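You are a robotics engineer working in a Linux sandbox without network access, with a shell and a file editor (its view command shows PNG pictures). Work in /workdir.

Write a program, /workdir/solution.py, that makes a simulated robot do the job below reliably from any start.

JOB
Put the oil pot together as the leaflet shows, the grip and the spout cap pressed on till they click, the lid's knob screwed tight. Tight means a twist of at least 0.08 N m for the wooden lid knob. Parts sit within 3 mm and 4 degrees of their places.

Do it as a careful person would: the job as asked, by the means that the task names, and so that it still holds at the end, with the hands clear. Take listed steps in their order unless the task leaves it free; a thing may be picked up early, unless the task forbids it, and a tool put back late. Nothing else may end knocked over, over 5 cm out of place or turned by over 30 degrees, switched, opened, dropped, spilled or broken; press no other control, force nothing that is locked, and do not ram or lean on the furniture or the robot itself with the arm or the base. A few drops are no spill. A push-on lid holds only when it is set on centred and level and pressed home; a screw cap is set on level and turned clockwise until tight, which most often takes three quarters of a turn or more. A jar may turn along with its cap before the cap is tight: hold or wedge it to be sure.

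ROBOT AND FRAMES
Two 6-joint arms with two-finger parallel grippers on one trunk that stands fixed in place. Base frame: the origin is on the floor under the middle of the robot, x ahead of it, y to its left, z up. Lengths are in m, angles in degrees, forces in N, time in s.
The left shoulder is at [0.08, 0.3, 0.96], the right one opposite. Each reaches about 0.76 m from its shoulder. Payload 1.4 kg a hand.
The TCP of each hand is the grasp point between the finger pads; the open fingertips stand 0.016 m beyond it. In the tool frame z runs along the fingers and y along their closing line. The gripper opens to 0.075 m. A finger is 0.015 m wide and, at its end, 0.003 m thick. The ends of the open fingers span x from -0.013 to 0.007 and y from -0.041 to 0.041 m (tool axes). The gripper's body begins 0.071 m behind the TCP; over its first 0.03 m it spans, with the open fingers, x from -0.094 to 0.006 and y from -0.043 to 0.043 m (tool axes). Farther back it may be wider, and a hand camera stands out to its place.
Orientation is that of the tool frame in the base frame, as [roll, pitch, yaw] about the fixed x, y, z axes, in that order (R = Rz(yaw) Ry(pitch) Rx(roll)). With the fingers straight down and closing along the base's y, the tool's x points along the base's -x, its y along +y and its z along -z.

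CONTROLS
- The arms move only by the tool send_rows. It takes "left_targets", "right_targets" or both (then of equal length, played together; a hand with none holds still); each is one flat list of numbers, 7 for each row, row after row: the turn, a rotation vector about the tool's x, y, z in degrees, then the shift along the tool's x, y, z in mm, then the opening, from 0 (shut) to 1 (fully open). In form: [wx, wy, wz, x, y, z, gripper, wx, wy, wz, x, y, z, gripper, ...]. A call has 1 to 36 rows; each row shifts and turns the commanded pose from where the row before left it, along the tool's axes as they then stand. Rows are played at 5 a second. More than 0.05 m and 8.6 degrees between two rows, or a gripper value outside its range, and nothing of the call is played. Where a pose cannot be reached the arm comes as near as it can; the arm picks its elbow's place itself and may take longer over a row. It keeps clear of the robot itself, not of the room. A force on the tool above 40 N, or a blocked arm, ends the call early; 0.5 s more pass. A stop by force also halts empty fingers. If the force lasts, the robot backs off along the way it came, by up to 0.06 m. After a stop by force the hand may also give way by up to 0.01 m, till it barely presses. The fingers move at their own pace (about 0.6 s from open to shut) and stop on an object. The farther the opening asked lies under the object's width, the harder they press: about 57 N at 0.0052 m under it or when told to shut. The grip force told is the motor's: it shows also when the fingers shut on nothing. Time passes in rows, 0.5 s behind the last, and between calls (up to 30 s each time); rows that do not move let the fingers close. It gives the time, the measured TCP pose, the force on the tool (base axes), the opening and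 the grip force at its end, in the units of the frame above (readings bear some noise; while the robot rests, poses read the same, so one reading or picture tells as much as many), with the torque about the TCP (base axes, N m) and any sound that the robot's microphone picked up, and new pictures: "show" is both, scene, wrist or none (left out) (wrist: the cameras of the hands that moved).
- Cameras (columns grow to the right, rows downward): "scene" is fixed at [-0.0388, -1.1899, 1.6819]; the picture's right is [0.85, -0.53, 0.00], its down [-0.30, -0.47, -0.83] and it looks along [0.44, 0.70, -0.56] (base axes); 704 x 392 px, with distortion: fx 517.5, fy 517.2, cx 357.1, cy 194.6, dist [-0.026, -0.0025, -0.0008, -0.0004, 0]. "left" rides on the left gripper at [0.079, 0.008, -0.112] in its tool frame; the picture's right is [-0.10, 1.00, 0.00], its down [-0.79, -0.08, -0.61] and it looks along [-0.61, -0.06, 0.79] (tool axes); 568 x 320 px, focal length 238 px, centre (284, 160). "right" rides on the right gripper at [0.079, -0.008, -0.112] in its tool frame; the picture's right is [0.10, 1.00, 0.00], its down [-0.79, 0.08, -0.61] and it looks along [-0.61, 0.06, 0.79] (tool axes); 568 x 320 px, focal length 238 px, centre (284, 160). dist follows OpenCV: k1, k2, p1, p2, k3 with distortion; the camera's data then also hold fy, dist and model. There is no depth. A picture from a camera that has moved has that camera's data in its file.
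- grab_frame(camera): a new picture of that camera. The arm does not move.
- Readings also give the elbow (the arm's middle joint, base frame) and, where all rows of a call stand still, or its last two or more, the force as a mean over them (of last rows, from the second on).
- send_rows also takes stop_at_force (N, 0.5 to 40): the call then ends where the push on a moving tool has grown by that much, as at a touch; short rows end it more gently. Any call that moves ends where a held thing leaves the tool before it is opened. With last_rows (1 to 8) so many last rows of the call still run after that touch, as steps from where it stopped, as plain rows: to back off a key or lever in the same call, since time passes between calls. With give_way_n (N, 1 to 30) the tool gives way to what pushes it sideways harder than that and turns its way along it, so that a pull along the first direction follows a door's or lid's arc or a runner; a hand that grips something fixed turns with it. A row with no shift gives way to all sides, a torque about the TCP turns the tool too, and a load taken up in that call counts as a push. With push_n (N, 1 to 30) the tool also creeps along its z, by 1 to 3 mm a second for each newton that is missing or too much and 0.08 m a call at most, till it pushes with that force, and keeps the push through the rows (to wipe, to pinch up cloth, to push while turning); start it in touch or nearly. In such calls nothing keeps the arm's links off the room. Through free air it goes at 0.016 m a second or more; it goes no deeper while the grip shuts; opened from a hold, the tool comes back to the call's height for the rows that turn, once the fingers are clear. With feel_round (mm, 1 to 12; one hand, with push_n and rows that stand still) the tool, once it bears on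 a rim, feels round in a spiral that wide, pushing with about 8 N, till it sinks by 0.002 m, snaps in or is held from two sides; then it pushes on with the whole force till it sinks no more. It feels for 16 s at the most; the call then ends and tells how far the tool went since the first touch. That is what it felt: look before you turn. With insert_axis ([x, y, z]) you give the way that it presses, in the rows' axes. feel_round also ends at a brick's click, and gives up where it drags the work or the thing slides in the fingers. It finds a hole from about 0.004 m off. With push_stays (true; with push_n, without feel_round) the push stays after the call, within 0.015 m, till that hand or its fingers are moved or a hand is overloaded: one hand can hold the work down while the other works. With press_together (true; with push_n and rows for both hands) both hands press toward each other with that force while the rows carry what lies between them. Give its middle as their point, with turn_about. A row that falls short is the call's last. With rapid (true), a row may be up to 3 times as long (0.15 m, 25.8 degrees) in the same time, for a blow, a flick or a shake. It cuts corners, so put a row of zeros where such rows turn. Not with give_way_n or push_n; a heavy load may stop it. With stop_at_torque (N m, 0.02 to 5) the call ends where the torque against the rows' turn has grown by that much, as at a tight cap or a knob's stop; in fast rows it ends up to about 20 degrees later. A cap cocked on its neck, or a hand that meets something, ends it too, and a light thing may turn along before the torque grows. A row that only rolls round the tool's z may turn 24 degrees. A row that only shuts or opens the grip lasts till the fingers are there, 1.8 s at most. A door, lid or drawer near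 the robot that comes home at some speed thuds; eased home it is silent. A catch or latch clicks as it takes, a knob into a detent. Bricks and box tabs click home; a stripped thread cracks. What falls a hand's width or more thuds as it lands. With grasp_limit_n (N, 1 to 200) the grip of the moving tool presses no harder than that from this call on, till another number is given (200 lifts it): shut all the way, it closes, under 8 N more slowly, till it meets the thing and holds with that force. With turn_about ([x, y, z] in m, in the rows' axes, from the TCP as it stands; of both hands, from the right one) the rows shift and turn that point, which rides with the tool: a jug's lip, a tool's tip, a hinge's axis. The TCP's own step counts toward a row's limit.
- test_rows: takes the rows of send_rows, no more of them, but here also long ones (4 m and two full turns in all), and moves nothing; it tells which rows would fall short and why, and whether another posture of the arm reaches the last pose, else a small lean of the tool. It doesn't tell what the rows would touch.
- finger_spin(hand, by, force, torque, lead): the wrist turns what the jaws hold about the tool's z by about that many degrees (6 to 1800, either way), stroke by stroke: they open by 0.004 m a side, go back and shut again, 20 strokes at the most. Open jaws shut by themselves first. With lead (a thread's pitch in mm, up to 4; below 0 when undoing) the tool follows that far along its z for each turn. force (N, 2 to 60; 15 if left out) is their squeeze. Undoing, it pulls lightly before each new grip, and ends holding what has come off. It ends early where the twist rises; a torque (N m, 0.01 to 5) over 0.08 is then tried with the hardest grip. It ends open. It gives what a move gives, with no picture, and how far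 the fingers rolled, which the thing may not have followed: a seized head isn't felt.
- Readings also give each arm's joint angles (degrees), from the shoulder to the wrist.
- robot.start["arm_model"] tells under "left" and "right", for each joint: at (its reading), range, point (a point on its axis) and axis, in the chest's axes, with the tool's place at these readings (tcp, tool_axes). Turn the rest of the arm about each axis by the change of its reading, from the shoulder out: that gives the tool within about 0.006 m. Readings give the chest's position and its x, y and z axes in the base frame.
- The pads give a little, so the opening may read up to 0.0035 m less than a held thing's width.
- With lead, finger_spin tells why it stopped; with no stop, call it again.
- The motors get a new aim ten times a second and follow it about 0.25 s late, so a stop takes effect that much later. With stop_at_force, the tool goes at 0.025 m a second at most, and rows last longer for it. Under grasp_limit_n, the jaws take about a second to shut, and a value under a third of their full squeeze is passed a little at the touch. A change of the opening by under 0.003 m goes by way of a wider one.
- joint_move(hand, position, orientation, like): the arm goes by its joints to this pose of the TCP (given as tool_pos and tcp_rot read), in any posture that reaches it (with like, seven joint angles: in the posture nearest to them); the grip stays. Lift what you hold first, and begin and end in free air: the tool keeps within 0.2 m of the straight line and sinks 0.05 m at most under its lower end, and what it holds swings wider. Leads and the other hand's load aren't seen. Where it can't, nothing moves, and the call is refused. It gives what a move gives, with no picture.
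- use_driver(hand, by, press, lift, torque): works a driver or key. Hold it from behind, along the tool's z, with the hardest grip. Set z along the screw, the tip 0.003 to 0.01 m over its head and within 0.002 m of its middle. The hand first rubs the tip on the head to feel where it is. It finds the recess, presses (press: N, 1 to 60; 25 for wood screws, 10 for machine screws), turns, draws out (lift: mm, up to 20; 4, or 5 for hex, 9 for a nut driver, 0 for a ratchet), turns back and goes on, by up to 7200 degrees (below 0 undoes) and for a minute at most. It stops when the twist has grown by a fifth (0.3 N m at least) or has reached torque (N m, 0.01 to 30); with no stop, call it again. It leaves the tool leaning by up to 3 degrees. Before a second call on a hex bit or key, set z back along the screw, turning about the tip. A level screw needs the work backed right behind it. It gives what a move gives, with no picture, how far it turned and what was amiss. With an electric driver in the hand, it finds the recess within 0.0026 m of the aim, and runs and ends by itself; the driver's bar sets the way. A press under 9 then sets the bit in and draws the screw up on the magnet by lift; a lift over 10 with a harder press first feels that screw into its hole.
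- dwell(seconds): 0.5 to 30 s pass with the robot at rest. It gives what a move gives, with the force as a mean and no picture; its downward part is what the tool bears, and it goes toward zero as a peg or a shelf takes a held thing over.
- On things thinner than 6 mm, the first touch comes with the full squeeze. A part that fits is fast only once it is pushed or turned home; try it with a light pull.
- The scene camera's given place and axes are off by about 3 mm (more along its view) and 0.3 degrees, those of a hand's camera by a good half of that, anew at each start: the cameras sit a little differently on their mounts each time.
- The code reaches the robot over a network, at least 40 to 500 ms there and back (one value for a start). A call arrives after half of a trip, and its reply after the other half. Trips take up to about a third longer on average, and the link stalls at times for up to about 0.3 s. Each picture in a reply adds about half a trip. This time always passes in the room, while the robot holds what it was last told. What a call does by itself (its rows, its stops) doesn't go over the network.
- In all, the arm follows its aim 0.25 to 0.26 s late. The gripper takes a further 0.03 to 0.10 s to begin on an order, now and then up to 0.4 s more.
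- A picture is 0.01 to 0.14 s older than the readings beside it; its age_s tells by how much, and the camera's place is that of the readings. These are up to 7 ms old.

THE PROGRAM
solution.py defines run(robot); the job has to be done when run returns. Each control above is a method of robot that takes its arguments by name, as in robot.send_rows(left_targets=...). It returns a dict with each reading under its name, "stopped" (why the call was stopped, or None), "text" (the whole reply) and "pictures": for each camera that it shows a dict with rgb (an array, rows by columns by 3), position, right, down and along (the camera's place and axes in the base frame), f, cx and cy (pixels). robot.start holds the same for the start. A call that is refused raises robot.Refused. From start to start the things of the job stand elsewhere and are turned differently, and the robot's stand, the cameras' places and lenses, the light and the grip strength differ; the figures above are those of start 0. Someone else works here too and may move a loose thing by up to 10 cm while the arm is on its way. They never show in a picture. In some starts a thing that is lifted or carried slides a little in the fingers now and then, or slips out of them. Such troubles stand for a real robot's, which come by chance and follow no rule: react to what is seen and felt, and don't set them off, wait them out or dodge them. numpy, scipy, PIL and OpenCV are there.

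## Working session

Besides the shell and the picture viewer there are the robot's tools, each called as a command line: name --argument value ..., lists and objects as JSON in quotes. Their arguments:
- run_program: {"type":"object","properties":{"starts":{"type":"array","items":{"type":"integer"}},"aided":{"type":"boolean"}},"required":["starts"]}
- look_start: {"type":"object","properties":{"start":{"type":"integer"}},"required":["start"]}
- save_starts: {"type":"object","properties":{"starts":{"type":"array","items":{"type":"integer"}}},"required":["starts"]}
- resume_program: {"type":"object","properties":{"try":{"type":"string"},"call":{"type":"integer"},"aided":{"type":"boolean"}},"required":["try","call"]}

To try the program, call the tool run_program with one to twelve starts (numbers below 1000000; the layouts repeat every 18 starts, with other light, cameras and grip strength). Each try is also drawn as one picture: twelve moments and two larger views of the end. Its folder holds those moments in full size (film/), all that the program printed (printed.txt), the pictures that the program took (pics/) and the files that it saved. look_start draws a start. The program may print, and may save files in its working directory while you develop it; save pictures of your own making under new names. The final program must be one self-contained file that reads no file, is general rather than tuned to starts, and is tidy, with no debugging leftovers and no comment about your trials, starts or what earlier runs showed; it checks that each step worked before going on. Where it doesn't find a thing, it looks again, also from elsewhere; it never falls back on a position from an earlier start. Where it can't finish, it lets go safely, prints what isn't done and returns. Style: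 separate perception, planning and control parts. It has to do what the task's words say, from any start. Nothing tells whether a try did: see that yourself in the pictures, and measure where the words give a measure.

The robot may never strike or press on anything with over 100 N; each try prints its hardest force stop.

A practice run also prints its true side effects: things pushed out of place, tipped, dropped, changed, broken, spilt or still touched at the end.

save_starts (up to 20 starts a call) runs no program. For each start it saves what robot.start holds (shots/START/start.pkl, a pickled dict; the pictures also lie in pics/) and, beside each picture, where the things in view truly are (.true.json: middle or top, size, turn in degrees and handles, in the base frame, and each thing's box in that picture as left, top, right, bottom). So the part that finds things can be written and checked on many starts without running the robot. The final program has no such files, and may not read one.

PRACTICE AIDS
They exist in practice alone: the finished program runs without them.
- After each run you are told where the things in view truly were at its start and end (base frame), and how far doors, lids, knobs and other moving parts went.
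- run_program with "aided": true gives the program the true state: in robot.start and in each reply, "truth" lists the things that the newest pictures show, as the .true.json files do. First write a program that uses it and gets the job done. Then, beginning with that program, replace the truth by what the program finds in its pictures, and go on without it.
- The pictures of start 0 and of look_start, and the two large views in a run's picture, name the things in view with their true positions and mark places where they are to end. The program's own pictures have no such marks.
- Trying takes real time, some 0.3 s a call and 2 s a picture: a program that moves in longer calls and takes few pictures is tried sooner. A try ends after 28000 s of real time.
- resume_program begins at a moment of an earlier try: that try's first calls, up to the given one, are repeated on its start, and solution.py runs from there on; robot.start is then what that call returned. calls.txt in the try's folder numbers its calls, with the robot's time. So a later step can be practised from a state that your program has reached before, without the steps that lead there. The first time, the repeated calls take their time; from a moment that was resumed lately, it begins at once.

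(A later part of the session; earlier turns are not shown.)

```bash
cd /workdir && ls && wc -l src/* && cat src/g_arm.py
```

```text
__pycache__
dev
mk.sh
mont.py
pics
runs
shots
solution.py
src
src_018
src_022
src_024
src_027
src_old1
src_old2
src_old3
src_pre
start0
   294 src/a_geometry.py
    95 src/b_shapes.py
   287 src/c_vision.py
   176 src/d_filter.py
   399 src/e_scene.py
   360 src/f_planning.py
   190 src/g_arm.py
   159 src/h_lookout.py
   347 src/i_job.py
  2307 total
# ======================================================================================
# Control: the arms
# ======================================================================================

class Setback(Exception):
    """A step went wrong in a way that a fresh attempt may mend."""


class Arm:
    """Moves one hand to true poses, allowing for the errors of its readings and its soft joints."""

    STIFFNESS = np.array([80, 80, 80, 10, 10, 10])  # N m for each radian that a joint lags
    TOUCH = 0.012  # the lag of a hand that has met something
    MOST_LAG = 0.1  # with more, the robot takes the arm to be blocked

    def __init__(self, robot, scene, hand):
        self.robot, self.scene, self.hand = robot, scene, hand
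        self.aim = self.reading.pose
        self.opening = FULL_OPENING
        self.reply, self.clicked = None, False

    @property
    def reading(self):
        return self.scene.readings[self.hand]

    @property
    def pose(self):
        return self.scene.pose(self.hand)

    @property
    def lag(self):
        """How far the hand is held off its aim; it presses the harder the farther that is."""
        return (self.reading.pose - self.aim)[:3, 3]

    def play(self, aims, rest=0, stride=0.03, swing=8 * DEG, **options):
        """Sends the commanded pose through the aims. Gives why it was stopped, or None."""
        rows, reached = [], []
        for aim in aims:
            start = reached[-1] if reached else self.aim
            step = pose_to_step(inverse(start) @ aim)
            count = int(max(length(step[:3]) / stride, length(step[3:]) / swing)) + 1
            reached += [start @ step_to_pose(step * (k + 1) / count) for k in range(count)]
        reached += [reached[-1] if reached else self.aim] * rest
        for before, after in zip([self.aim] + reached, reached):
            step = pose_to_step(inverse(before) @ after)
            rows.append([*step[3:] / DEG, *step[:3] / MM, self.opening / FULL_OPENING])
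        for first in range(0, len(rows), 36):
            targets = {self.hand + "_targets": np.ravel(rows[first:first + 36]).tolist()}
            self.reply = self.robot.send_rows(**targets, **options)
            self.scene.note(self.reply)
            self.clicked |= re.search("heard:.*(snap|click)", self.reply["text"]) is not None
            self.aim = reached[:first + 36][-1]
            if self.reply["stopped"] or "out of reach" in self.reply["text"]:
                self.aim = self.reading.pose
                return self.reply["stopped"] or f"the {self.hand} hand is at the end of its reach"
        return None

    def move(self, aims, **options):
        stopped = self.play(aims, **options)
        if stopped:
            raise Setback(stopped)

    def follow(self, path, rest=2, **options):
        self.move([self.scene.aim_for(self.hand, pose) for pose in path], rest=rest, **options)

    def picture(self):
        """A picture from the hand's camera, taken at rest."""
        for _ in range(4):
            before = self.reading.pose
            self.play([], rest=1, show="wrist")
            if length((self.reading.pose - before)[:3, 3]) < 1.2 * MM:
                break
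        return self.reply["pictures"][self.hand]

    def travel(self, goal, opening=None):
        """Goes to the pose by a clear route, with the fingers set to the opening on the way."""
        opening = self.opening if opening is None else min(opening, FULL_OPENING)
        path = Space(self.scene, self.hand).route(goal, max(opening, self.reading.opening))
        if path is None:
            raise Setback(f"the {self.hand} hand has no clear way")
        self.opening = opening
        self.follow(path, rest=3)
        if length(self.lag) > 0.012:
            self.aim = self.reading.pose
            self.follow([goal])

    def error(self, goal):
        """The shift and turn (base axes) that the hand lacks to the goal."""
        pose = self.pose
        return np.r_[(goal - pose)[:3, 3], rotation_vector(goal[:3, :3] @ pose[:3, :3].T)]

    def nudge(self, step, stride=0.008, **options):
        """Shifts and turns the aim so that the hand truly moves by this step (base axes)."""
        pose = self.pose
        goal = frame(pose[:3, 3] + step[:3], rotation(step[3:]) @ pose[:3, :3])
        change = inverse(self.scene.aim_for(self.hand, pose)) @ self.scene.aim_for(self.hand, goal)
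        self.move([self.aim @ change], stride=stride, **options)

    def rise(self, height):
        top = self.pose[2, 3] + height
        for _ in range(2):
            if top - self.pose[2, 3] > min(height / 2, 0.008):
                self.nudge(np.r_[UP * (top - self.pose[2, 3]), 0, 0, 0], rest=1)

    def settle(self, goal, level=0.8 * MM, height=1.5 * MM, attempts=8):
        """Corrects the aim till the hand truly rests at the goal."""
        for _ in range(attempts):
            error = self.error(goal)
            there = length(error[:2]) < level and abs(error[2]) < height and length(error[3:]) < 0.8 * DEG
            if there or length(self.lag * [1, 1, 0.5 if self.lag[2] < 0 else 1]) > 0.014:  # a free hand sags too
                return
            self.nudge(error * min(0.8, 0.006 / length(error[:3])))

    def sink(self, goal, near=0.8 * MM):
        """Feels its way straight down till it is so near the goal or bears on something. Gives the height left."""
        for _ in range(60):
            error = self.error(goal)
            left, bearing = -error[2], self.lag[2] > 0.006
            if self.lag[2] > self.TOUCH or left < near:
                break
            down = np.clip(left / 2, 3 * MM if bearing else min(left, 2 * MM), 6 * MM)
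            self.nudge(np.r_[0.6 * error[:2], 0, 0.5 * error[3:]] * (0.4 if bearing else 1) - np.r_[UP * down, 0, 0, 0])
        return -self.error(goal)[2]

    def pressing(self, reading, point, force):
        """The aim that makes a hand, which is read at this pose, bear on the point with the force (base axes)."""
        chain = self.scene.chains[self.hand]
        joints = chain.solve(reading)
        tool, twists, _ = chain.forward(joints)
        lags = twists.T @ np.r_[force, np.cross(point, force)] / self.STIFFNESS
        lags *= min(1, self.MOST_LAG / length((chain.forward(joints + lags)[0] - tool)[:3, 3]))
        return chain.forward(joints + lags)[0] @ inverse(tool) @ reading

    def press(self, point, force):
        self.move([self.pressing(self.reading.pose, point, -UP * force)], stride=0.01)

    def ease(self):
        """Stops pressing."""
        if self.lag[2] > 4.5 * MM or length(self.lag[:2]) > 4.5 * MM:
            self.press(self.pose[:3, 3], 0.5)

    def twist(self, axis, angle, shift, force, pace, **options):
        """Turns the hand clockwise about an upright axis, pressing down and shifting it on the way.

        Tells whether the growing torque stopped it.
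        """
        start, count = self.pose, int(angle / pace) + 1
        self.press(axis, force)
        path = [shifted(turned(start, axis, -angle * share), shift * share) for share in np.arange(1, count + 1) / count]
        aims = [self.pressing(self.scene.aim_for(self.hand, pose), axis, -UP * force) for pose in path]
        stopped = self.play(aims, **options)
        if stopped and "torque" not in stopped:
            raise Setback(stopped)
        self.ease()
        return bool(stopped)

    def set_fingers(self, opening, **options):
        self.opening = min(opening, FULL_OPENING)
        self.play([], rest=2, **options)

    def holds(self, name):
        width = PINCHES[name].width
        return self.opening == 0 and max(width - 5 * MM, 1.3 * MM) < self.reading.opening < width + 5 * MM

    def pinch(self, name):
        opening = self.opening
        self.set_fingers(0.0, grasp_limit_n=40)
        if not self.holds(name):
            self.set_fingers(opening)
            self.scene.doubt(name)
            raise Setback(f"the fingers missed the {name}")

    def release(self, name, rise):
        """Stops pressing, opens the fingers a little and lifts them off the part."""
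        with contextlib.suppress(Setback):
            self.ease()
        self.set_fingers(PINCHES[name].width + 2 * (RELEASE if name == "cartridge" else 0.005))
        self.rise(rise)

    def back_off(self):
        """Stops pressing and rises till the hand, and what it holds, are clear of things."""
        self.ease()
        space, height = Space(self.scene, self.hand, other_arm=False), 0.0
        while (height < 0.1 and space.gap(raised(self.pose, height), self.reading.opening) < 0.012
               and np.isfinite(space.strain(raised(self.pose, height + 0.005), DEG))):
            height += 0.005
        if height:
            self.rise(height)
```

```bash
cd /workdir && cat src/i_job.py
```

```text
# ======================================================================================
# Control: the job
# ======================================================================================

class Job:
    """The steps of the leaflet. Each step's method does one move and tells whether the step is then done."""

    ATTEMPTS = 16

    def __init__(self, robot):
        self.troubles = (Setback, robot.Refused)
        self.scene = Scene({hand: Chain(robot.start, hand) for hand in HANDS})
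        self.scene.note(robot.start)
        self.arms = {hand: Arm(robot, self.scene, hand) for hand in HANDS}
        self.lookout = Lookout(robot, self.scene, self.arms)
        self.slides = []  # the parts that have been shifted where they sit
        self.screwed = 0.0  # how far the knob has turned freely
        self.chances = 0  # how often the held part may yet fail to go on before it is gripped anew

    # Taking

    def check_unmoved(self, name, before, verdicts):
        """Gives up the move unless the part is still about where it was."""
        scene = self.scene
        step = pose_to_step(inverse(before) @ scene.pose(name)) * [1, 1, 1, 0.05, 0.05, 0.05]
        if scene.stack_verdict(name, verdicts) is False or length(step) > 0.012 or scene.root(name) in scene.unsure:
            scene.doubt(name)
            raise Setback(f"the {name} is not where it was")

    def reach_round(self, name, stop, carry):
        """Brings the open fingers round the part, looking at it on the way. Gives the arm."""
        if carry.hand is None:
            for part in self.scene.neighbours(name):
                self.scene.doubt(part)
            raise Setback(f"neither hand can get at the {name}")
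        scene, arm = self.scene, self.arms[carry.hand]
        self.lookout.park(other_hand(arm.hand))
        arm.travel(raised(stop.pose @ carry.pick, stop.rise), stop.opening)
        overlap = apply(stop.pose, SHAPES[name].skin())[:, 2].max() - apply(stop.pose @ carry.pick, TIP_CORNERS)[:, 2].min()
        clear = min(overlap + 0.012, stop.rise)
        for heights in ([clear], [clear, 0.012]):
            self.check_unmoved(name, stop.pose, self.lookout.look(arm.hand))
            tool = scene.pose(name) @ carry.pick
            arm.follow([raised(tool, height) for height in heights], stride=0.012)
        if arm.sink(tool) > 2 * MM:  # a finger has met something beside the part
            arm.ease()
            arm.settle(raised(tool, 0.009), attempts=4)
            arm.set_fingers(PINCHES[name].width + 2 * TIGHT_PLAY)
            arm.sink(tool)
        arm.ease()
        arm.settle(tool, 1.2 * MM, 2 * MM, 4)
        if length(arm.error(tool)[:3]) > 5 * MM:
            scene.doubt(name)
            raise Setback(f"the fingers do not get round the {name}")
        return arm

    def grasp(self, name, stop, carry):
        """Shuts the fingers on the part. Gives the arm, and the part's pose in the hand as the pads square it."""
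        arm = self.reach_round(name, stop, carry)
        arm.pinch(name)
        error = pose_to_step(inverse(arm.pose) @ self.scene.pose(name) @ carry.pick)
        return arm, step_to_pose(error * [1, 0, 1, 0, 1, 0]) @ inverse(carry.pick)

    def take(self, name):
        stop, carry = plan_taking(self.scene, name)
        arm, hold = self.grasp(name, stop, carry)
        self.scene.pick_up(name, arm.hand, hold)
        self.chances = 3
        arm.rise(stop.rise)
        self.lookout.look(arm.hand)

    # Putting

    def approach(self, name, stop):
        """Carries the held part to over the stop. Gives the turn that it has there about its own axis."""
        arm = self.arms[self.scene.carrier[name]]
        tool = stop.best((arm.hand, 0))[1]
        self.lookout.park(other_hand(arm.hand))
        arm.travel(raised(stop.pose @ tool, stop.rise))
        self.scene.slacken(name)
        return upright((0, 0, 0), yaw_of(tool @ self.scene.local[name]))

    def put_down(self, name, pose):
        """Sets the held part on the board."""
        scene, arm = self.scene, self.arms[self.scene.carrier[name]]
        if pose is None:
            raise Setback(f"the {name} cannot be put down as it is held")
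        spin = self.approach(name, Stop(scene, name, pose, LIFT, RELEASE, holding(scene, name)))
        self.lookout.look(arm.hand)
        tool = pose @ spin @ inverse(scene.local[name])
        arm.follow([raised(tool, 0.012)], stride=0.012)
        if arm.sink(raised(tool, -MM)) > 7 * MM:
            raise Setback(f"something is under the {name}")
        scene.leave_on_board(name)
        arm.release(name, LIFT)
        self.lookout.look(arm.hand)

    def line_up(self, name, stop):
        """Holds the part just over its seat. Gives the tool's pose with the part home, and the cameras that watch."""
        scene, arm, seat = self.scene, self.arms[self.scene.carrier[name]], SEATS[name]
        pot = scene.pose("pot")
        spin = self.approach(name, stop)
        scene.loosen("pot", spread(1, 0, 0, 0.5))
        self.check_unmoved("pot", pot, self.lookout.look(arm.hand))
        cameras = self.lookout.watch(arm.hand, raised(seat_pose(scene, name), seat.depth)[:3, 3])
        for watching in (cameras[1:], cameras):
            for camera in watching:
                self.lookout.look(camera)
            self.check_unmoved("pot", pot, {})
            tool = seat_pose(scene, name) @ spin @ inverse(scene.local[name])
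            if length(arm.error(raised(tool, seat.depth + 0.008))[:3]) > 0.012:
                arm.follow([raised(tool, seat.depth + 0.010)], stride=0.012)
            arm.settle(raised(tool, seat.depth + 0.006), 0.8 * MM, 2.5 * MM)
            scene.slacken(name, 0.3)
        return tool, cameras

    def press_on(self, arm, name, tool):
        """Slides the part onto its post, and presses harder and harder till it clicks.

        The push slants toward the pot's foot and against any drift, so that the pot neither tips nor swivels.
        """
        if arm.sink(raised(tool, -4 * MM)) > 0.012 and not arm.clicked:
            raise Setback(f"the {name} does not go on")
        touching, point = arm.reading.pose, self.scene.pose(name)[:3, 3]
        slant = -UP - 0.3 * np.sign(SEATS[name].foot[0]) * self.scene.pose("pot")[:3, 0]
        self.chances = 0  # if it does not click, the push may have cocked it between the pads
        for force in (3, 4.5, 6, 7.5, 9, 10.5, 12, 13.5, 15):
            back = arm.error(tool)[:3]
            if arm.clicked or back[2] > 7 * MM or length(back[:2]) > 0.011:  # any farther, the pot is giving way
                break
            arm.move([arm.pressing(touching, point, slant * force + back * [400, 400, 0])], stride=0.01)
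        if not arm.clicked:
            raise Setback(f"the {name} did not click")

    def lower_in(self, arm, name, tool):
        """Lowers the part into its seat, or as far as there is room to open the fingers."""
        space, opening = Space(self.scene, arm.hand, [name]), PINCHES[name].width + 2 * RELEASE
        heights = np.arange(22 if name == "cartridge" else 0) * MM
        short = max((height for height in heights if space.gap(raised(tool, height), opening) < 2 * MM), default=0)
        tool = raised(tool, 0.8 * MM if name in LOOSE else short)  # pressing would push what has play aside
        if arm.sink(tool) > SEATS[name].proud:
            raise Setback(f"the {name} does not go in")
        if name in LOOSE:
            arm.settle(tool, attempts=4)

    def put_on(self, name, stop):
        scene, arm = self.scene, self.arms[self.scene.carrier[name]]
        tool, cameras = self.line_up(name, stop)
        self.chances -= 1
        try:
            (self.press_on if name in CLICKING else self.lower_in)(arm, name, tool)
        except Setback:
            if not arm.clicked:
                scene.loosen("pot", spread(3, 0, 0, 4))
                arm.ease()
                arm.rise(max(arm.error(tool)[2] + SEATS[name].depth, 0) + 0.018)
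                raise
        scene.leave_on_pot(name)
        arm.release(name, max(SEATS[name].depth + arm.error(tool)[2], 0.03))
        if not any([self.lookout.look(camera).get(name) for camera in cameras] + [arm.clicked]):
            if not self.lookout.inspect(name):
                scene.lose(name)

    def is_seated(self, name):
        scene = self.scene
        if scene.root(name) != "pot":
            return False
        if name in CLICKING:
            return any(arm.clicked for arm in self.arms.values())
        return (scene.local[name][2, 3] - SEATS[name].foot[2] < SEATS[name].proud
                and tilt_of(scene.local[name]) < (3.5 if name in LOOSE else 8) * DEG)

    # Shifting

    def slide(self, name):
        """Sets a part straight where it sits, pinching its handle. Tells whether a hand could get at that."""
        scene, handle = self.scene, HANDLES[name]
        stop = Stop(scene, handle, scene.pose(handle), 0.03, PINCHES[handle].play)
        carry = plan_carry(handle, stop, stop)
        if carry.hand is None:
            return False
        arm, hold = self.grasp(handle, stop, carry)
        try:
            tool = scene.pose("pot") @ plan_straightening(scene, name) @ inverse(hold)
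            way = arm.error(tool)[:3] * [1, 1, 0]
            beyond = shifted(tool, way / length(way) * 1.5 * MM * (name == "lid"))  # takes the strainer along
            arm.nudge(0.9 * arm.error(beyond), stride=0.004)
            for goal in (beyond, tool):
                arm.settle(goal, 0.6 * MM)
        finally:
            scene.leave_shifted(name, arm.pose @ hold)
            arm.release(handle, stop.rise)
        return True

    def push_tab(self):
        """Turns the strainer straight by pushing its tab with one fingertip. Tells whether a hand could get at it."""
        scene = self.scene
        way = -np.sign(scene.misfit("strainer")[5])
        hand, touch = plan_push(scene, way)
        if hand is None:
            return False
        arm, start = self.arms[hand], shifted(touch, [-way * RUN_UP, 0, 0])
        self.lookout.park(other_hand(hand))
        arm.travel(raised(scene.pose("strainer") @ start, 0.025), FULL_OPENING)
        self.lookout.look(hand)
        arm.settle(raised(scene.pose("strainer") @ start, 0.016), 1.5 * MM, 3 * MM)
        if arm.sink(scene.pose("strainer") @ start) > 3 * MM:
            raise Setback("the finger does not get beside the strainer's tab")
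        straight = scene.pose("pot") @ frame(foot_on_pot("strainer") + [way * 1.5 * MM, 0, 0])  # it shifts by its play
        arm.nudge(0.8 * arm.error(straight @ touch), stride=0.003)
        arm.settle(straight @ touch, MM, 2.5 * MM, 4)
        scene.leave_shifted("strainer", straight)
        arm.nudge(arm.error(straight @ start))
        arm.rise(0.025)
        return True

    # Screwing

    def stroke(self, arm, middle, angle, force, pace, **options):
        """Grips the knob anew and turns it, pressing the lid down so that it holds still. Tells whether it stopped."""
        scene = self.scene
        axis = seat_pose(scene, "knob")[:3, 3]
        start = turned(shifted(middle, axis + UP * 2 * MM), axis, angle / 2)
        back = wrapped(yaw_of(arm.pose @ inverse(start)))
        arm.set_fingers(PINCHES["knob"].width + 2 * PINCHES["knob"].play)
        arm.follow([turned(start, axis, turn) for turn in np.linspace(back, 0, int(abs(back) / (7.5 * DEG)) + 2)[1:]], rest=1)
        arm.settle(start, 1.2 * MM, 2 * MM, 3)
        arm.pinch("knob")
        scene.stir()
        scene.loosen("pot", spread(0.4, 0, 0, 0.4))
        self.lookout.look(arm.hand)
        axis = scene.pose("knob")[:3, 3]
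        inward = np.clip(2 * (scene.pose("pot")[:3, 3] - axis), -5 * MM, 5 * MM) * [1, 1, 0]
        return arm.twist(axis, angle, inward, force, pace, **options)

    def screw(self):
        """Turns the knob till it is snug, and gives it the last twist. Tells whether it is tight."""
        scene = self.scene
        hand, middle, sweep = plan_strokes(scene)
        if hand is None:
            raise Setback("neither hand can turn the knob")
        stop = Stop(scene, "knob", scene.pose("knob"), 0.03, PINCHES["knob"].play)
        arm = self.reach_round("knob", stop, Carry(0, hand, inverse(stop.pose) @ shifted(middle, stop.pose[:3, 3])))
        try:
            for _ in range(round(1440 * DEG / sweep)):
                if not self.stroke(arm, middle, sweep, 7, 5 * DEG, stop_at_torque=SNUG_TWIST):
                    self.screwed += sweep
                elif (self.screwed > 180 * DEG  # a knob that stops sooner is cocked rather than snug
                      and self.stroke(arm, middle, 40 * DEG, 7, 2.5 * DEG, stop_at_torque=SNUG_TWIST)):
                    self.stroke(arm, middle, 26 * DEG, 11, 2 * DEG)
                    if self.stroke(arm, middle, 20 * DEG, 11, 1.5 * DEG, stop_at_torque=TIGHT_TWIST):
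                        return True
            return False
        finally:
            scene.stir()
            scene.loosen("pot", spread(1.5, 0, 0, 1.5))
            arm.release("knob", stop.rise)

    # The steps

    def mount(self, name):
        scene = self.scene
        self.lookout.locate_around("pot")
        self.lookout.locate_around(name)
        if scene.root(name) == "pot" and not self.is_seated(name):
            scene.loosen(name, spread(2, 2, 2, 0))
            self.lookout.inspect(name, 3)
        if self.is_seated(name):
            return name != "strainer" or self.square_up(0.7, "strainer")
        if scene.carrier[name] not in HANDS:
            self.take(name)
        holds = holding(scene, name)
        stop = seat_stop(scene, name, holds)
        if self.chances and plan_carry(name, stop, stop).hand:
            self.put_on(name, stop)
        else:
            self.chances = 1
            self.put_down(name, plan_relay(scene, name, None, holds)[1])
            scene.unsure.setdefault(name, len(scene.views) - 1)
        return False

    def tighten(self):
        return self.mount("knob") and self.screw()

    def square_up(self, share, *names):
        """Straightens a part that is off by over this share of what the job allows; each time the share grows."""
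        scene = self.scene
        self.lookout.locate("pot")
        self.lookout.inspect_top()
        for name in names:
            off = scene.offset(name) > min(share + 0.1 * self.slides.count(name), 1)
            if off and (self.slide(name) or name == "strainer" and self.push_tab()):
                self.slides.append(name)
                return False
        return all(scene.offset(name) < 1 for name in names)

    def withdraw(self):
        """Sets down what is still held, and takes the hands clear."""
        for hand in HANDS:
            name = self.scene.held_by(hand)
            if name:
                self.put_down(name, plan_aside(self.scene, name))
        for hand in HANDS:
            self.lookout.park(hand)
        return True

    def recover(self):
        """After a setback: notes what has slipped out of the fingers, and backs the hands off."""
        for arm in self.arms.values():
            name = self.scene.held_by(arm.hand)
            self.scene.mishaps[arm.hand].append(arm.reading.joints)
            with contextlib.suppress(*self.troubles):
                if name in CLICKING and arm.clicked:
                    self.scene.leave_on_pot(name)
                    arm.release(name, SEATS[name].depth)
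                elif name and not arm.holds(name):
                    self.scene.lose(name)
                arm.back_off()

    def attempt(self, step):
        """Repeats the step, recovering from setbacks, till it is done. Tells whether it is."""
        for arm in self.arms.values():
            arm.clicked = False
            self.scene.mishaps[arm.hand].clear()
        for _ in range(self.ATTEMPTS):
            try:
                if step():
                    return True
            except self.troubles as trouble:
                print(f"Setback: {trouble}.")
                self.recover()
        return False

    def run(self):
        steps = [("find the parts", self.lookout.survey)]
        steps += [(f"put the {name} on", functools.partial(self.mount, name)) for name in SEATS]
        steps += [("screw the knob tight", self.tighten),
                  ("set the strainer and the lid straight", functools.partial(self.square_up, 0.55, "strainer", "lid"))]
        while steps and self.attempt(steps[0][1]):
            print(f"Done: {steps.pop(0)[0]}.")
        if not self.attempt(self.withdraw):
            steps.append(("take the hands clear", None))
        print("Not done: " + "; ".join(text for text, _ in steps) + "." if steps else "The oil pot is put together.")


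def run(robot):
    Job(robot).run()
```

```bash
cd /workdir && cat src/h_lookout.py && cat mk.sh && cat dev/edit.py
```

```text
# ======================================================================================
# Control: looking
# ======================================================================================

class Lookout:
    """Moves the cameras about till the scene knows where a part is."""

    def __init__(self, robot, scene, arms):
        self.robot, self.scene, self.arms = robot, scene, arms

    def picture(self, camera):
        picture = self.arms[camera].picture() if camera in HANDS else self.robot.grab_frame(camera=camera)["pictures"][camera]
        for arm in self.arms.values():
            name = self.scene.held_by(arm.hand)
            if name and not arm.holds(name):
                raise Setback(f"the {name} has slipped out of the fingers")
        return self.scene.add_view(camera, picture)

    def look(self, camera):
        return self.scene.study(self.picture(camera))

    def park(self, hand):
        """Takes an empty hand out of the way."""
        arm, pose = self.arms[hand], rest_pose(self.scene.chains[hand])
        if length(arm.error(pose)[:3]) > 0.03 and not self.scene.held_by(hand):
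            arm.travel(pose)

    def view_from(self, hand, target, distance, preference):
        """Brings the hand's camera to a view of the target. Tells whether there was one."""
        arm, space = self.arms[hand], Space(self.scene, hand)
        opening = arm.reading.opening if self.scene.held_by(hand) else FULL_OPENING
        for tool in itertools.islice(space.viewpoints(target, distance, opening, preference), 3):
            if space.route(tool, opening) is not None:
                arm.travel(tool, None if self.scene.held_by(hand) else opening)
                return True
        return False

    def watch(self, hand, target):
        """Sets the other hand's camera to see the target past this hand's fingers. Gives the cameras that watch it."""
        own = np.arctan2(*self.scene.pose(hand)[1::-1, 0])

        def preference(heading, lean):
            return 6 * (abs(np.cos(heading - own)) - 0.55) ** 2 + 2 * abs(lean - 35 * DEG)

        return [hand, other_hand(hand)][:1 + self.view_from(other_hand(hand), target, 0.24, preference)]

    def close_views(self, target):
        """Takes pictures of the target from one side after another."""
        scene = self.scene
        for hand in sorted(HANDS, key=lambda hand: bool(scene.held_by(hand)) + length(scene.chains[hand].base - target)):
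            bearing = scene.chains[hand].bearing(target)
            for turn, slant, distance in ((0, 15, 0.18), (55, 25, 0.17), (-55, 25, 0.17)):
                def preference(heading, lean):
                    return 2 * abs(heading - bearing - turn * DEG) + 2 * abs(lean - slant * DEG)

                self.park(other_hand(hand))
                if self.view_from(hand, target, distance, preference):
                    yield self.picture(hand)

    def wide_views(self):
        """Takes pictures of the whole worktop, one after another."""
        for hand in HANDS:
            self.park(hand)
        yield self.picture("scene")
        for hand, arm in self.arms.items():
            if not self.scene.held_by(hand):
                for pose in survey_poses(self.scene, hand):
                    if Space(self.scene, hand).route(pose, FULL_OPENING) is not None:
                        arm.travel(pose, FULL_OPENING)
                        yield self.picture(hand)
                self.park(hand)

    def survey(self):
        """Raises the hands, and finds the board and as many of the parts as show."""
        scene, views = self.scene, []
        for arm in self.arms.values():
            if arm.pose[2, 3] < 0.95:
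                arm.follow([shifted(arm.pose, [-0.02, 0, 0.96 - arm.pose[2, 3]])], rest=0)
        for view in self.wide_views():
            views.append(view)
            scene.find_board()
        if scene.board is None:
            raise Setback("the board is not in sight")
        for view in views:
            scene.study(view)
            scene.search_missing(view, 15, 0.7)
        scene.study(views[0])
        scene.find_board()
        for steepest, view in itertools.product((15, 180), views[1:]):
            scene.search_missing(view, steepest, 0.55)
        for name in list(scene.unsure):
            scene.unsure[name] = scene.views.index(views[0])
            scene.make_sure(name)
        return True

    def seek(self, name):
        """Looks for a missing part: first where it last was, then all over the worktop."""
        scene = self.scene
        last = scene.pose(name) if name in scene.local else scene.dropped.get(name)
        spots = [] if last is None else [scene.floor(last[:3, 3])]
        if spots and name == "pot":
            spots = [apply(last, UP * SHAPES[name].height)]
        elif spots and scene.is_over_seat(name, last):
            spots.insert(0, self.top_of(name))
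        close = [itertools.islice(self.close_views(spot), 3) for spot in spots]
        first = len(scene.views)
        for view in itertools.chain(*close, self.wide_views()):
            scene.study(view)
            if not scene.is_missing(name) or scene.search_seat(view, name) or scene.search(view, name, scene.worktop(name), 180):
                return
        if not any(scene.search(view, name, scene.worktop(name), 180, 0.4) for view in scene.views[first:]):
            scene.decoys.clear()
            raise Setback(f"the {name} is not in sight")

    def locate(self, name):
        """Makes sure where the part is, and how it stands or lies."""
        scene = self.scene
        if scene.is_missing(name):
            self.seek(name)
        views = self.close_views(scene.middle(name))
        while not scene.make_sure(name):
            view = next(views, None)
            if view is not None:
                scene.study(view)
            if view is None or scene.is_missing(name):
                scene.disbelieve(name)
                raise Setback(f"the {name} cannot be made out")

    def locate_around(self, name):
        """Makes sure of the part and of what stands near it."""
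        self.locate(name)
        for part in self.scene.neighbours(name):
            if part in self.scene.unsure:
                with contextlib.suppress(Setback):
                    self.locate(part)

    def top_of(self, name):
        """Where to look to see the part on the pot, and the strainer's tab with it."""
        aside = 0.035 if name in ("strainer", "lid") else 0.0
        return apply(self.scene.pose("pot"), foot_on_pot(name) + [0, -aside, SHAPES[name].height * (1 - 0.7 * (name == "lid"))])

    def inspect(self, name, count=2):
        """Measures anew how the part sits on the pot. Gives the verdicts of up to so many pictures that showed it."""
        studies = map(self.scene.study, itertools.islice(self.close_views(self.top_of(name)), count + 2))
        return list(itertools.islice((verdicts for verdicts in studies if verdicts.get(name)), count))

    def inspect_top(self):
        """Measures anew which way the strainer's tab points and, once the lid is on, how that sits."""
        scene, first = self.scene, len(self.scene.views)
        if scene.root("lid") == "pot":
            pot_seen = any(verdicts.get(name) for verdicts in self.inspect("lid", 4) for name in CLICKING)
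            seen = pot_seen and scene.find_turn("strainer", scene.views[first:])
        else:
            seen = self.inspect("strainer")
        if not seen:
            scene.doubt("pot")
            raise Setback("the top of the pot cannot be made out")


#!/bin/sh
cd /workdir; cat src/[a-z]_*.py > solution.py; [ $# -eq 0 ] && sed -i 's/self\.surprise/surprise/' solution.py
for f in "$@"; do cat dev/$f.py >> solution.py; done; python -m py_compile solution.py
def edit(p,*pairs):
    s=open(p).read()
    for a,b in zip(pairs[::2],pairs[1::2]):
        assert s.count(a)==1,(p,a,s.count(a))
        s=s.replace(a,b)
    open(p,'w').write(s)
```

```bash
cd /workdir && cat src/f_planning.py
```

```text
# ======================================================================================
# Planning
# ======================================================================================

CRUISE = BOARD_TOP + 0.115  # over all that stands on the board
LIFT = 0.05
RELEASE = 2 * MM
TIGHT_PLAY = 2.5 * MM
RUN_UP = 8 * MM
TAB_LEAD = 1 * DEG  # screwing the knob on drags the strainer the other way

# How each part is pinched: the points (mm, with the fingers closing along y) where the lowest corner of the
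# fingertips may go, the width between the pads, the play to leave a side when closing in, and the best lean.
Pinch = namedtuple("Pinch", "points width play lean")
PINCHES = {name: Pinch(np.array(points) * MM, width * MM, play * MM, lean * DEG) for name, points, width, play, lean in (
    ("grip", [(0, 0, 36)], 27.8, 8, 15), ("cap", [(0, 0, 5)], 21.8, 8, 15),
    ("cup", [(0, 51, 62), (0, -51, 62)], 1.5, 8, 15), ("cartridge", [(1, 0, 30)], 55.8, 8, 20),
    ("strainer", [(-72, 0, 11), (68, 0, 11)], 22.4, 8, 15), ("lid", [(0, 0, 17)], 23.4, 8, 15),
    ("knob", [(0, 0, 8)], 33.8, 8, 20))}

Carry = namedtuple("Carry", "cost hand pick")  # pick: the tool's pose in the part's axes


def tool_axes(heading, lean):
    """Fingers pointing down and leaning toward the heading, with a level closing line."""
    return rotation(UP * heading) @ rotation([0, -lean, 0]) @ np.diag([-1.0, 1, -1])


def outlook(chain, inward, reach, height):
    """A tool pose high over the worktop, turned from straight ahead toward the robot's middle."""
    heading = -np.sign(chain.base[1]) * inward
    return frame(chain.base + rotation(UP * heading) @ [reach, 0, height], tool_axes(heading, 8 * DEG))


def rest_pose(chain):
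    return outlook(chain, -20 * DEG, 0.24, 0.08)


def survey_poses(scene, hand):
    middle = 0.47 if scene.board is None else scene.board[:, 0].mean()
    reach = np.clip(middle - 0.14, 0.26, 0.36)
    return [outlook(scene.chains[hand], turn * DEG, reach + more, 0.07) for turn, more in ((-20, 0), (10, 0), (40, 0.03))]


@functools.lru_cache(maxsize=None)
def grasps(name):
    """The ways to hold the part, each with its lean and the tool poses (part's axes) that are alike to the part."""
    ways = []
    leans = np.arange(-150, 155, 5) if max(TILTS.get(name, [0])) > 30 else np.arange(0, 65, 5)
    for lean, (side, point) in itertools.product(leans * DEG, enumerate(PINCHES[name].points)):
        axes = tool_axes(0, lean)
        tool = frame(point + UP * max(((PAD - TIP_CORNERS) @ axes[2]).max(), 5 * MM) - axes @ PAD, axes)
        spins = [(90, -90)[side]] if name == "strainer" else range(0, 360, 12)
        ways.append((lean, [upright((0, 0, 0), spin * DEG) @ tool for spin in spins]))
    return ways


@functools.lru_cache(maxsize=None)
def hand_cloud(opening_mm):
    """Points all over the hand in tool axes, and the extra room that each needs."""
    points, room = [CAMERA + [[6 * MM, 0, -8 * MM]]], [[0.036]]
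    for number, piece in enumerate(hand_pieces(opening_mm * MM)):
        box, spacing = piece.reshape(2, 2, 2, 3), (4 if number < 4 else 12) * MM
        for axis in range(3):
            count = int(length(np.diff(box, axis=axis)).max() / spacing) + 2
            box = np.linspace(box.take(0, axis), box.take(1, axis), count, axis=axis)
        shell = np.ones(box.shape[:3], bool)
        shell[1:-1, 1:-1, 1:-1] = False
        points.append(box[shell])
        room.append(np.full(shell.sum(), 0.0 if number < 4 else 4 * MM))
    return np.vstack(points), np.concatenate(room)


class Space:
    """The room that one hand has, with the parts and the other arm as they now stand."""

    def __init__(self, scene, hand, without=(), other_arm=True):
        self.scene, self.hand, self.chain = scene, hand, scene.chains[hand]
        self.parts = [(SHAPES[name], inverse(scene.pose(name)), name in scene.unsure) for name in scene.local
                      if name not in without and scene.root(name) != hand]
        self.load = [apply(inverse(scene.pose(hand)) @ scene.pose(name), SHAPES[name].skin())
                     for name in scene.local if name not in without and scene.root(name) == hand]
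        self.other = None
        if other_arm:
            reading = scene.readings[other_hand(hand)]
            body = apply(scene.pose(other_hand(hand)), np.vstack([hand_cloud(75)[0][::3], CAMERA + cube(0.022)]))
            self.other = cKDTree(np.vstack([body, self.links(scene.chains[other_hand(hand)], reading.joints)]))

    @staticmethod
    def links(chain, joints):
        points = chain.forward(joints)[2]
        return (np.linspace(points[2:4], points[3:5], 6).reshape(-1, 1, 3) + cube(0.03)).reshape(-1, 3)

    def gap(self, tool, opening, load=(), floor=True):
        """The least distance from the hand, and what it holds, to anything else."""
        points, room = hand_cloud(round(opening / MM))
        points = apply(tool, np.vstack([points, *self.load, *load]))
        room = np.r_[room, np.zeros(len(points) - len(room))]
        x, height = points[:, 0], points[:, 2] - BOARD_TOP
        distance = np.minimum(height + (0 if floor else 0.02) * (room == 0), np.maximum(x - 0.15, height - 0.11))
        if self.scene.board is not None:  # behind the board stand the leaflet and kitchen things
            distance = np.minimum(distance, 0.85 * (self.scene.board[1, 0] + 0.03 + 0.55 * height - x))
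        for shape, to_part, unsure in self.parts:
            local = apply(to_part, points)
            outside = np.max([length(local[:, :2]) - shape.extent, local[:, 2] - shape.height, -local[:, 2]], 0)
            near = outside < 0.04
            if near.any():
                distance[near] = np.minimum(distance[near], outside[near] if unsure else shape.distance(local[near]))
        gap = (distance - room).min()
        if self.other is not None:
            own = np.vstack([points[::5], self.links(self.chain, self.chain.solve(tool))])
            gap = min(gap, self.other.query(own, distance_upper_bound=0.08)[0].min() - 0.03)
        return min(gap, 0.04)

    def strain(self, tool, margin=3 * DEG):
        """The cost of the arm's posture at this pose; infinite out of reach."""
        joints = self.scene.joints_for(self.hand, tool)
        room = self.chain.room(joints)
        if room < margin:
            return np.inf
        stretch = (max(55 * DEG - joints[2], 0) / (15 * DEG)) ** 2
        wrist = 0.4 * (joints[5] / (90 * DEG)) ** 2 + 0.4 * ((joints[4] - np.pi / 2) / (60 * DEG)) ** 2
        shunned = sum(1.5 * np.exp(-(length(joints - mishap) / (20 * DEG)) ** 2) for mishap in self.scene.mishaps[self.hand])
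        return 3 * DEG / room + stretch + wrist + shunned

    def is_clear(self, path, opening, margin):
        """Whether the tool poses keep the margin, or near their two ends as much of it as these have."""
        ends = [(pose, self.gap(pose, opening)) for pose in (path[0], path[-1])]
        for pose in path[1:-1]:
            needed = min(gap - 1.5 * MM + 0.25 * max(length((pose - end)[:3, 3]) - 0.02, 0) for end, gap in ends)
            if self.gap(pose, opening) < min(margin, needed):
                return False
        return True

    def route(self, goal, opening):
        """Tool poses that lead clear of things from where the hand is to the goal, or None."""
        if np.isinf(self.strain(goal, 0.3 * DEG)):
            return None
        start = self.scene.pose(self.hand)
        first, last = self.chain.solve(start), self.chain.solve(goal)
        back = np.array([0, -DEG, 0, 0, 0, 0])
        lifts = sorted(itertools.product((0, 5, 10, 16, 24), repeat=2), key=sum)
        detours = [[first + a * back, last + b * back] for a, b in lifts]
        drawn_in = [np.r_[joints[0], np.radians([-15, 105, 55, 90, 0])] for joints in (first, last)]
        detours += [[first + a * back, *drawn_in, last + b * back] for a, b in lifts[::3]]
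        for margin, detour in itertools.product((0.018, 0.008), detours):
            path, corners = [start], [first] + detour + [last]
            for a, b in zip(corners, corners[1:]):
                count = int(np.ceil(np.abs((b - a) * [1, 1, 0.7, 0.5, 0.5, 0.4]).max() / (2.5 * DEG)))
                path += [self.chain.forward(joints)[0] for joints in np.linspace(a, b, count + 1)[1:]]
            path = path[:max(len(path) - 1, 1)] + [goal]
            if self.is_clear(path, opening, margin):
                return path[1:]
        return None

    def viewpoints(self, target, distance, opening, preference):
        """Tool poses from which the hand's camera has the target clear of the fingers, best first."""
        sight = np.array([-np.sin(19 * DEG), 0, np.cos(19 * DEG)])
        choices = []
        for turn, lean, stretch in itertools.product(range(-90, 91, 15), range(0, 56, 9), (1.0, 1.2, 1.45)):
            heading = self.chain.bearing(target) + turn * DEG
            axes = tool_axes(heading, lean * DEG)
            tool = frame(target - axes @ (CAMERA + sight * distance * stretch), axes)
            choices.append((self.strain(tool) + 2 * (stretch - 1) + preference(heading, lean * DEG), tool))
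        choices = sorted((item for item in choices if np.isfinite(item[0])), key=lambda item: item[0])
        return (tool for _, tool in choices if self.gap(tool, opening) > 0.022)


class Stop:
    """A pose in which a part is taken up or put down, reached straight from above."""

    def __init__(self, scene, name, pose, rise, play, holds=None):
        self.pose, self.rise, self.opening = pose, rise, PINCHES[name].width + 2 * play
        self.margin = (1 if holds else 4) * DEG
        self.spaces = {hand: Space(scene, hand, [name], other_arm=False) for hand in HANDS}
        holds = holds or {(hand, number): tools for hand in HANDS for number, (_, tools) in enumerate(grasps(name))}
        self.choices = {key: sorted((self.strain(key[0], pose @ tool), i, tool) for i, tool in enumerate(tools))
                        for key, tools in holds.items()}
        self.best = functools.lru_cache(maxsize=None)(self.choose)

    def strain(self, hand, tool):
        if tool[2, 2] > -0.24 or abs(tool[2, 1]) > 0.25 or tool[2, 0] > 0.6:
            return np.inf
        strain = self.spaces[hand].strain(raised(tool, self.rise), self.margin)
        if np.isfinite(strain):
            strain = max(strain, self.spaces[hand].strain(tool, self.margin))
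        return strain + 15 * tool[2, 1] ** 2

    def least(self, key):
        return self.choices[key][0][0]

    def choose(self, key):
        """The cost and tool pose (part's axes) of the best among the alike poses for this hand and grasp."""
        best = np.inf, None
        for strain, _, tool in self.choices[key]:
            if strain >= best[0]:
                break
            gap = min(self.spaces[key[0]].gap(raised(self.pose @ tool, height), self.opening, floor=False)
                      for height in (0, 0.015, 0.035))
            cost = strain + 3 * max(1 - gap / 0.012, 0) ** 2
            if gap > 0.4 * MM * self.margin / DEG and cost < best[0]:
                best = cost, tool
        return best


def carry_bounds(name, start, end):
    """For each hand and grasp the least that a carry can cost, and the share of its lean in that; lowest first."""
    leans = [(lean - PINCHES[name].lean) ** 2 / (25 * DEG) ** 2 for lean, _ in grasps(name)]
    return sorted((leans[key[1]] + start.least(key) + end.least(key), leans[key[1]], key) for key in start.choices)


def plan_carry(name, start, end):
    """The best hand and grasp to take the part from one stop to another."""
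    best = Carry(np.inf, None, None)
    for bound, leaning, key in carry_bounds(name, start, end):
        if bound >= best.cost:
            break
        taking, pick = start.best(key)
        if leaning + taking + end.best(key)[0] < best.cost:
            best = Carry(leaning + taking + end.best(key)[0], key[0], pick)
    return best


def free_places(scene, name, lying):
    """Poses on the board in which the part can stand, or else lie, clear of the others."""
    if lying and 90 not in TILTS.get(name, ()):
        return
    shape, margin = SHAPES[name], min(SHAPES[name].radius + 0.03, 0.06)
    others = [(SHAPES[part], inverse(scene.pose(part))) for part in scene.local if part != name]
    headings = np.arange(0, 360, 30 if name == "strainer" or lying else 360) * DEG
    for x, y, heading in itertools.product(*(np.arange(low + margin, high - margin, 0.06) for low, high in scene.board.T), headings):
        pose = shifted(resting(name, 100 * DEG * lying, heading), (x, y, BOARD_TOP))
        if all(other.distance(apply(to_other @ pose, shape.skin())).min() > 0.03 for other, to_other in others):
            yield pose


def plan_relay(scene, name, start, holds=None):
    """A carry to a place on the board from which, gripped anew, the part can go on to its seat; and that place."""
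    end = seat_stop(scene, name)
    best = np.inf, Carry(np.inf, None, None), None
    for lying in (False, True):
        options = []
        for pose in free_places(scene, name, lying):
            onward = Stop(scene, name, pose, LIFT, PINCHES[name].play)
            place = Stop(scene, name, pose, LIFT, RELEASE, holds) if holds else onward
            options.append((carry_bounds(name, start or place, place)[0][0] + carry_bounds(name, onward, end)[0][0], place, onward))
        for bound, place, onward in sorted(options, key=lambda item: item[0])[:25]:
            if bound >= best[0]:
                break
            first = plan_carry(name, start or place, place)
            cost = first.cost + plan_carry(name, onward, end).cost + length(place.pose[:3, 3] - scene.middle(name))
            if cost < best[0]:
                best = cost, first, place.pose
        if best[2] is not None:
            break
    return best[1:]


def seat_pose(scene, name):
    """Where the part goes: between the middles of the pot and of the part under it, if it has play there."""
    pot, foot = scene.pose("pot"), apply(scene.pose(SEATS[name].carrier), SEATS[name].foot)
    if name in ("strainer", "lid"):
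        foot = foot + np.clip(apply(pot, foot_on_pot(name)) - foot, -MM, MM)
    return frame(foot, pot[:3, :3] @ rotation(UP * TAB_LEAD * (name == "strainer")))


def seat_stop(scene, name, holds=None):
    """The part's place on the pot. The fingers that hold the cartridge may not fit all the way down."""
    pose, short = seat_pose(scene, name), 0.02 if name == "cartridge" else 0.0
    rise = max(SEATS[name].depth + 0.014, CRUISE - pose[2, 3])
    return Stop(scene, name, raised(pose, short), rise - short, RELEASE, holds)


def taking_stop(scene, name, play):
    pose = scene.pose(name)
    rise = max(LIFT, CRUISE - apply(pose, PINCHES[name].points[0])[2])
    if scene.carrier[name]:
        rise = max(SEATS[name].depth + 0.014 - scene.misfit(name)[2], 0.03)
    return Stop(scene, name, pose, rise, play)


def holding(scene, name):
    """The hold that a hand now has on the part, in the form that stops take."""
    spins = [0] if name == "strainer" else range(0, 360, 6)
    return {(scene.carrier[name], 0): [upright((0, 0, 0), spin * DEG) @ inverse(scene.local[name]) for spin in spins]}


def plan_taking(scene, name):
    """Where and how to take the part: so that it can go straight to its seat, or else by way of the board."""
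    for play in (PINCHES[name].play, TIGHT_PLAY):
        start = taking_stop(scene, name, play)
        carry = plan_carry(name, start, seat_stop(scene, name))
        carry = carry if carry.hand else plan_relay(scene, name, start)[0]
        if carry.hand:
            break
    return start, carry


def plan_aside(scene, name):
    """The nearest place on the board where the held part can be set down, or None."""
    for lying in (False, True):
        for pose in sorted(free_places(scene, name, lying), key=lambda pose: length(pose[:3, 3] - scene.middle(name))):
            stop = Stop(scene, name, pose, LIFT, RELEASE, holding(scene, name))
            if plan_carry(name, stop, stop).hand:
                return pose
    return None


def plan_straightening(scene, name):
    """Where (pot's axes) to take the part's handle so that the part sits in the middle of its place."""
    pose = inverse(scene.pose("pot")) @ scene.pose(HANDLES[name])
    turn = TAB_LEAD - yaw_of(pose) if name == "strainer" else 0.0
    return frame(UP * pose[2, 3], rotation(UP * turn) @ pose[:3, :3])


def plan_push(scene, way):
    """The hand, and its pose in the strainer's axes, with one fingertip set to push the tab that way along x."""
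    pose, straight = scene.pose("strainer"), seat_pose(scene, "strainer")
    _, half_width, end, _, height = SHAPES["strainer"].plates[0]
    cloud = hand_cloud(round(FULL_OPENING / MM))[0]
    best = Carry(np.inf, None, None)
    for hand, side in itertools.product(HANDS, (-1, 1)):
        before, after = (Space(scene, hand, without, other_arm=False) for without in ([], ["strainer"]))
        tip = cloud[(cloud[:, 2] > -0.01) & (cloud[:, 1] * side > 0)]
        for turn, lean, roll in itertools.product(range(-60, 61, 10), range(10, 61, 10), range(-40, 41, 10)):
            heading = before.chain.bearing(pose[:3, 3]) + turn * DEG
            axes = pose[:3, :3].T @ tool_axes(heading, lean * DEG) @ rotation(UP * roll * DEG)
            points = tip @ axes.T
            cut = points[np.abs(points[:, 2] - points[:, 2].min() - 7 * MM) < 2.5 * MM]
            touch = frame([-way * half_width, end + 8 * MM, height] - cut[(way * cut[:, 0]).argmax()], axes)
            start = pose @ shifted(touch, [-way * RUN_UP, 0, 0])
            cost = max(before.strain(tool) for tool in (raised(start, 0.025), start, straight @ touch))
            if cost < best.cost:
                gap = min(after.gap(straight @ touch, FULL_OPENING),
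                          *(before.gap(raised(start, rise * MM), FULL_OPENING) for rise in (0, 6, 12, 18)))
                cost += 3 * max(1 - gap / RUN_UP, 0) ** 2 if gap > 3 * MM else np.inf
                best = min(best, Carry(cost, hand, touch), key=lambda carry: carry.cost)
    return best[1:]


def plan_strokes(scene):
    """The hand, its pose from the knob's foot in the middle of a stroke, and the stroke's angle."""
    foot = seat_pose(scene, "knob")[:3, 3]
    step, opening = 6 * DEG, PINCHES["knob"].width + 2 * PINCHES["knob"].play
    best = np.inf, None, None, None
    for hand, (lean, tools) in itertools.product(HANDS, grasps("knob")):
        if not 0 <= lean < 60 * DEG:
            continue
        space = Space(scene, hand, ["knob"], other_arm=False)
        poses = [upright(foot, space.chain.bearing(foot) + k * step) @ tools[0] for k in range(-12, 13)]
        strains = [space.strain(pose, 5 * DEG) if np.isfinite(space.strain(raised(pose, 0.035), DEG))
                   and space.gap(pose, opening) > 0.008 else np.inf for pose in poses]
        for half in range(3, 11):
            for middle in range(half, len(poses) - half):
                cost = (lean / (25 * DEG)) ** 2 + 3 * (8 / half) ** 2 + max(strains[middle - half:middle + half + 1])
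                if cost < best[0]:
                    best = cost, hand, shifted(poses[middle], -foot), 2 * half * step
    return best[1:]
```

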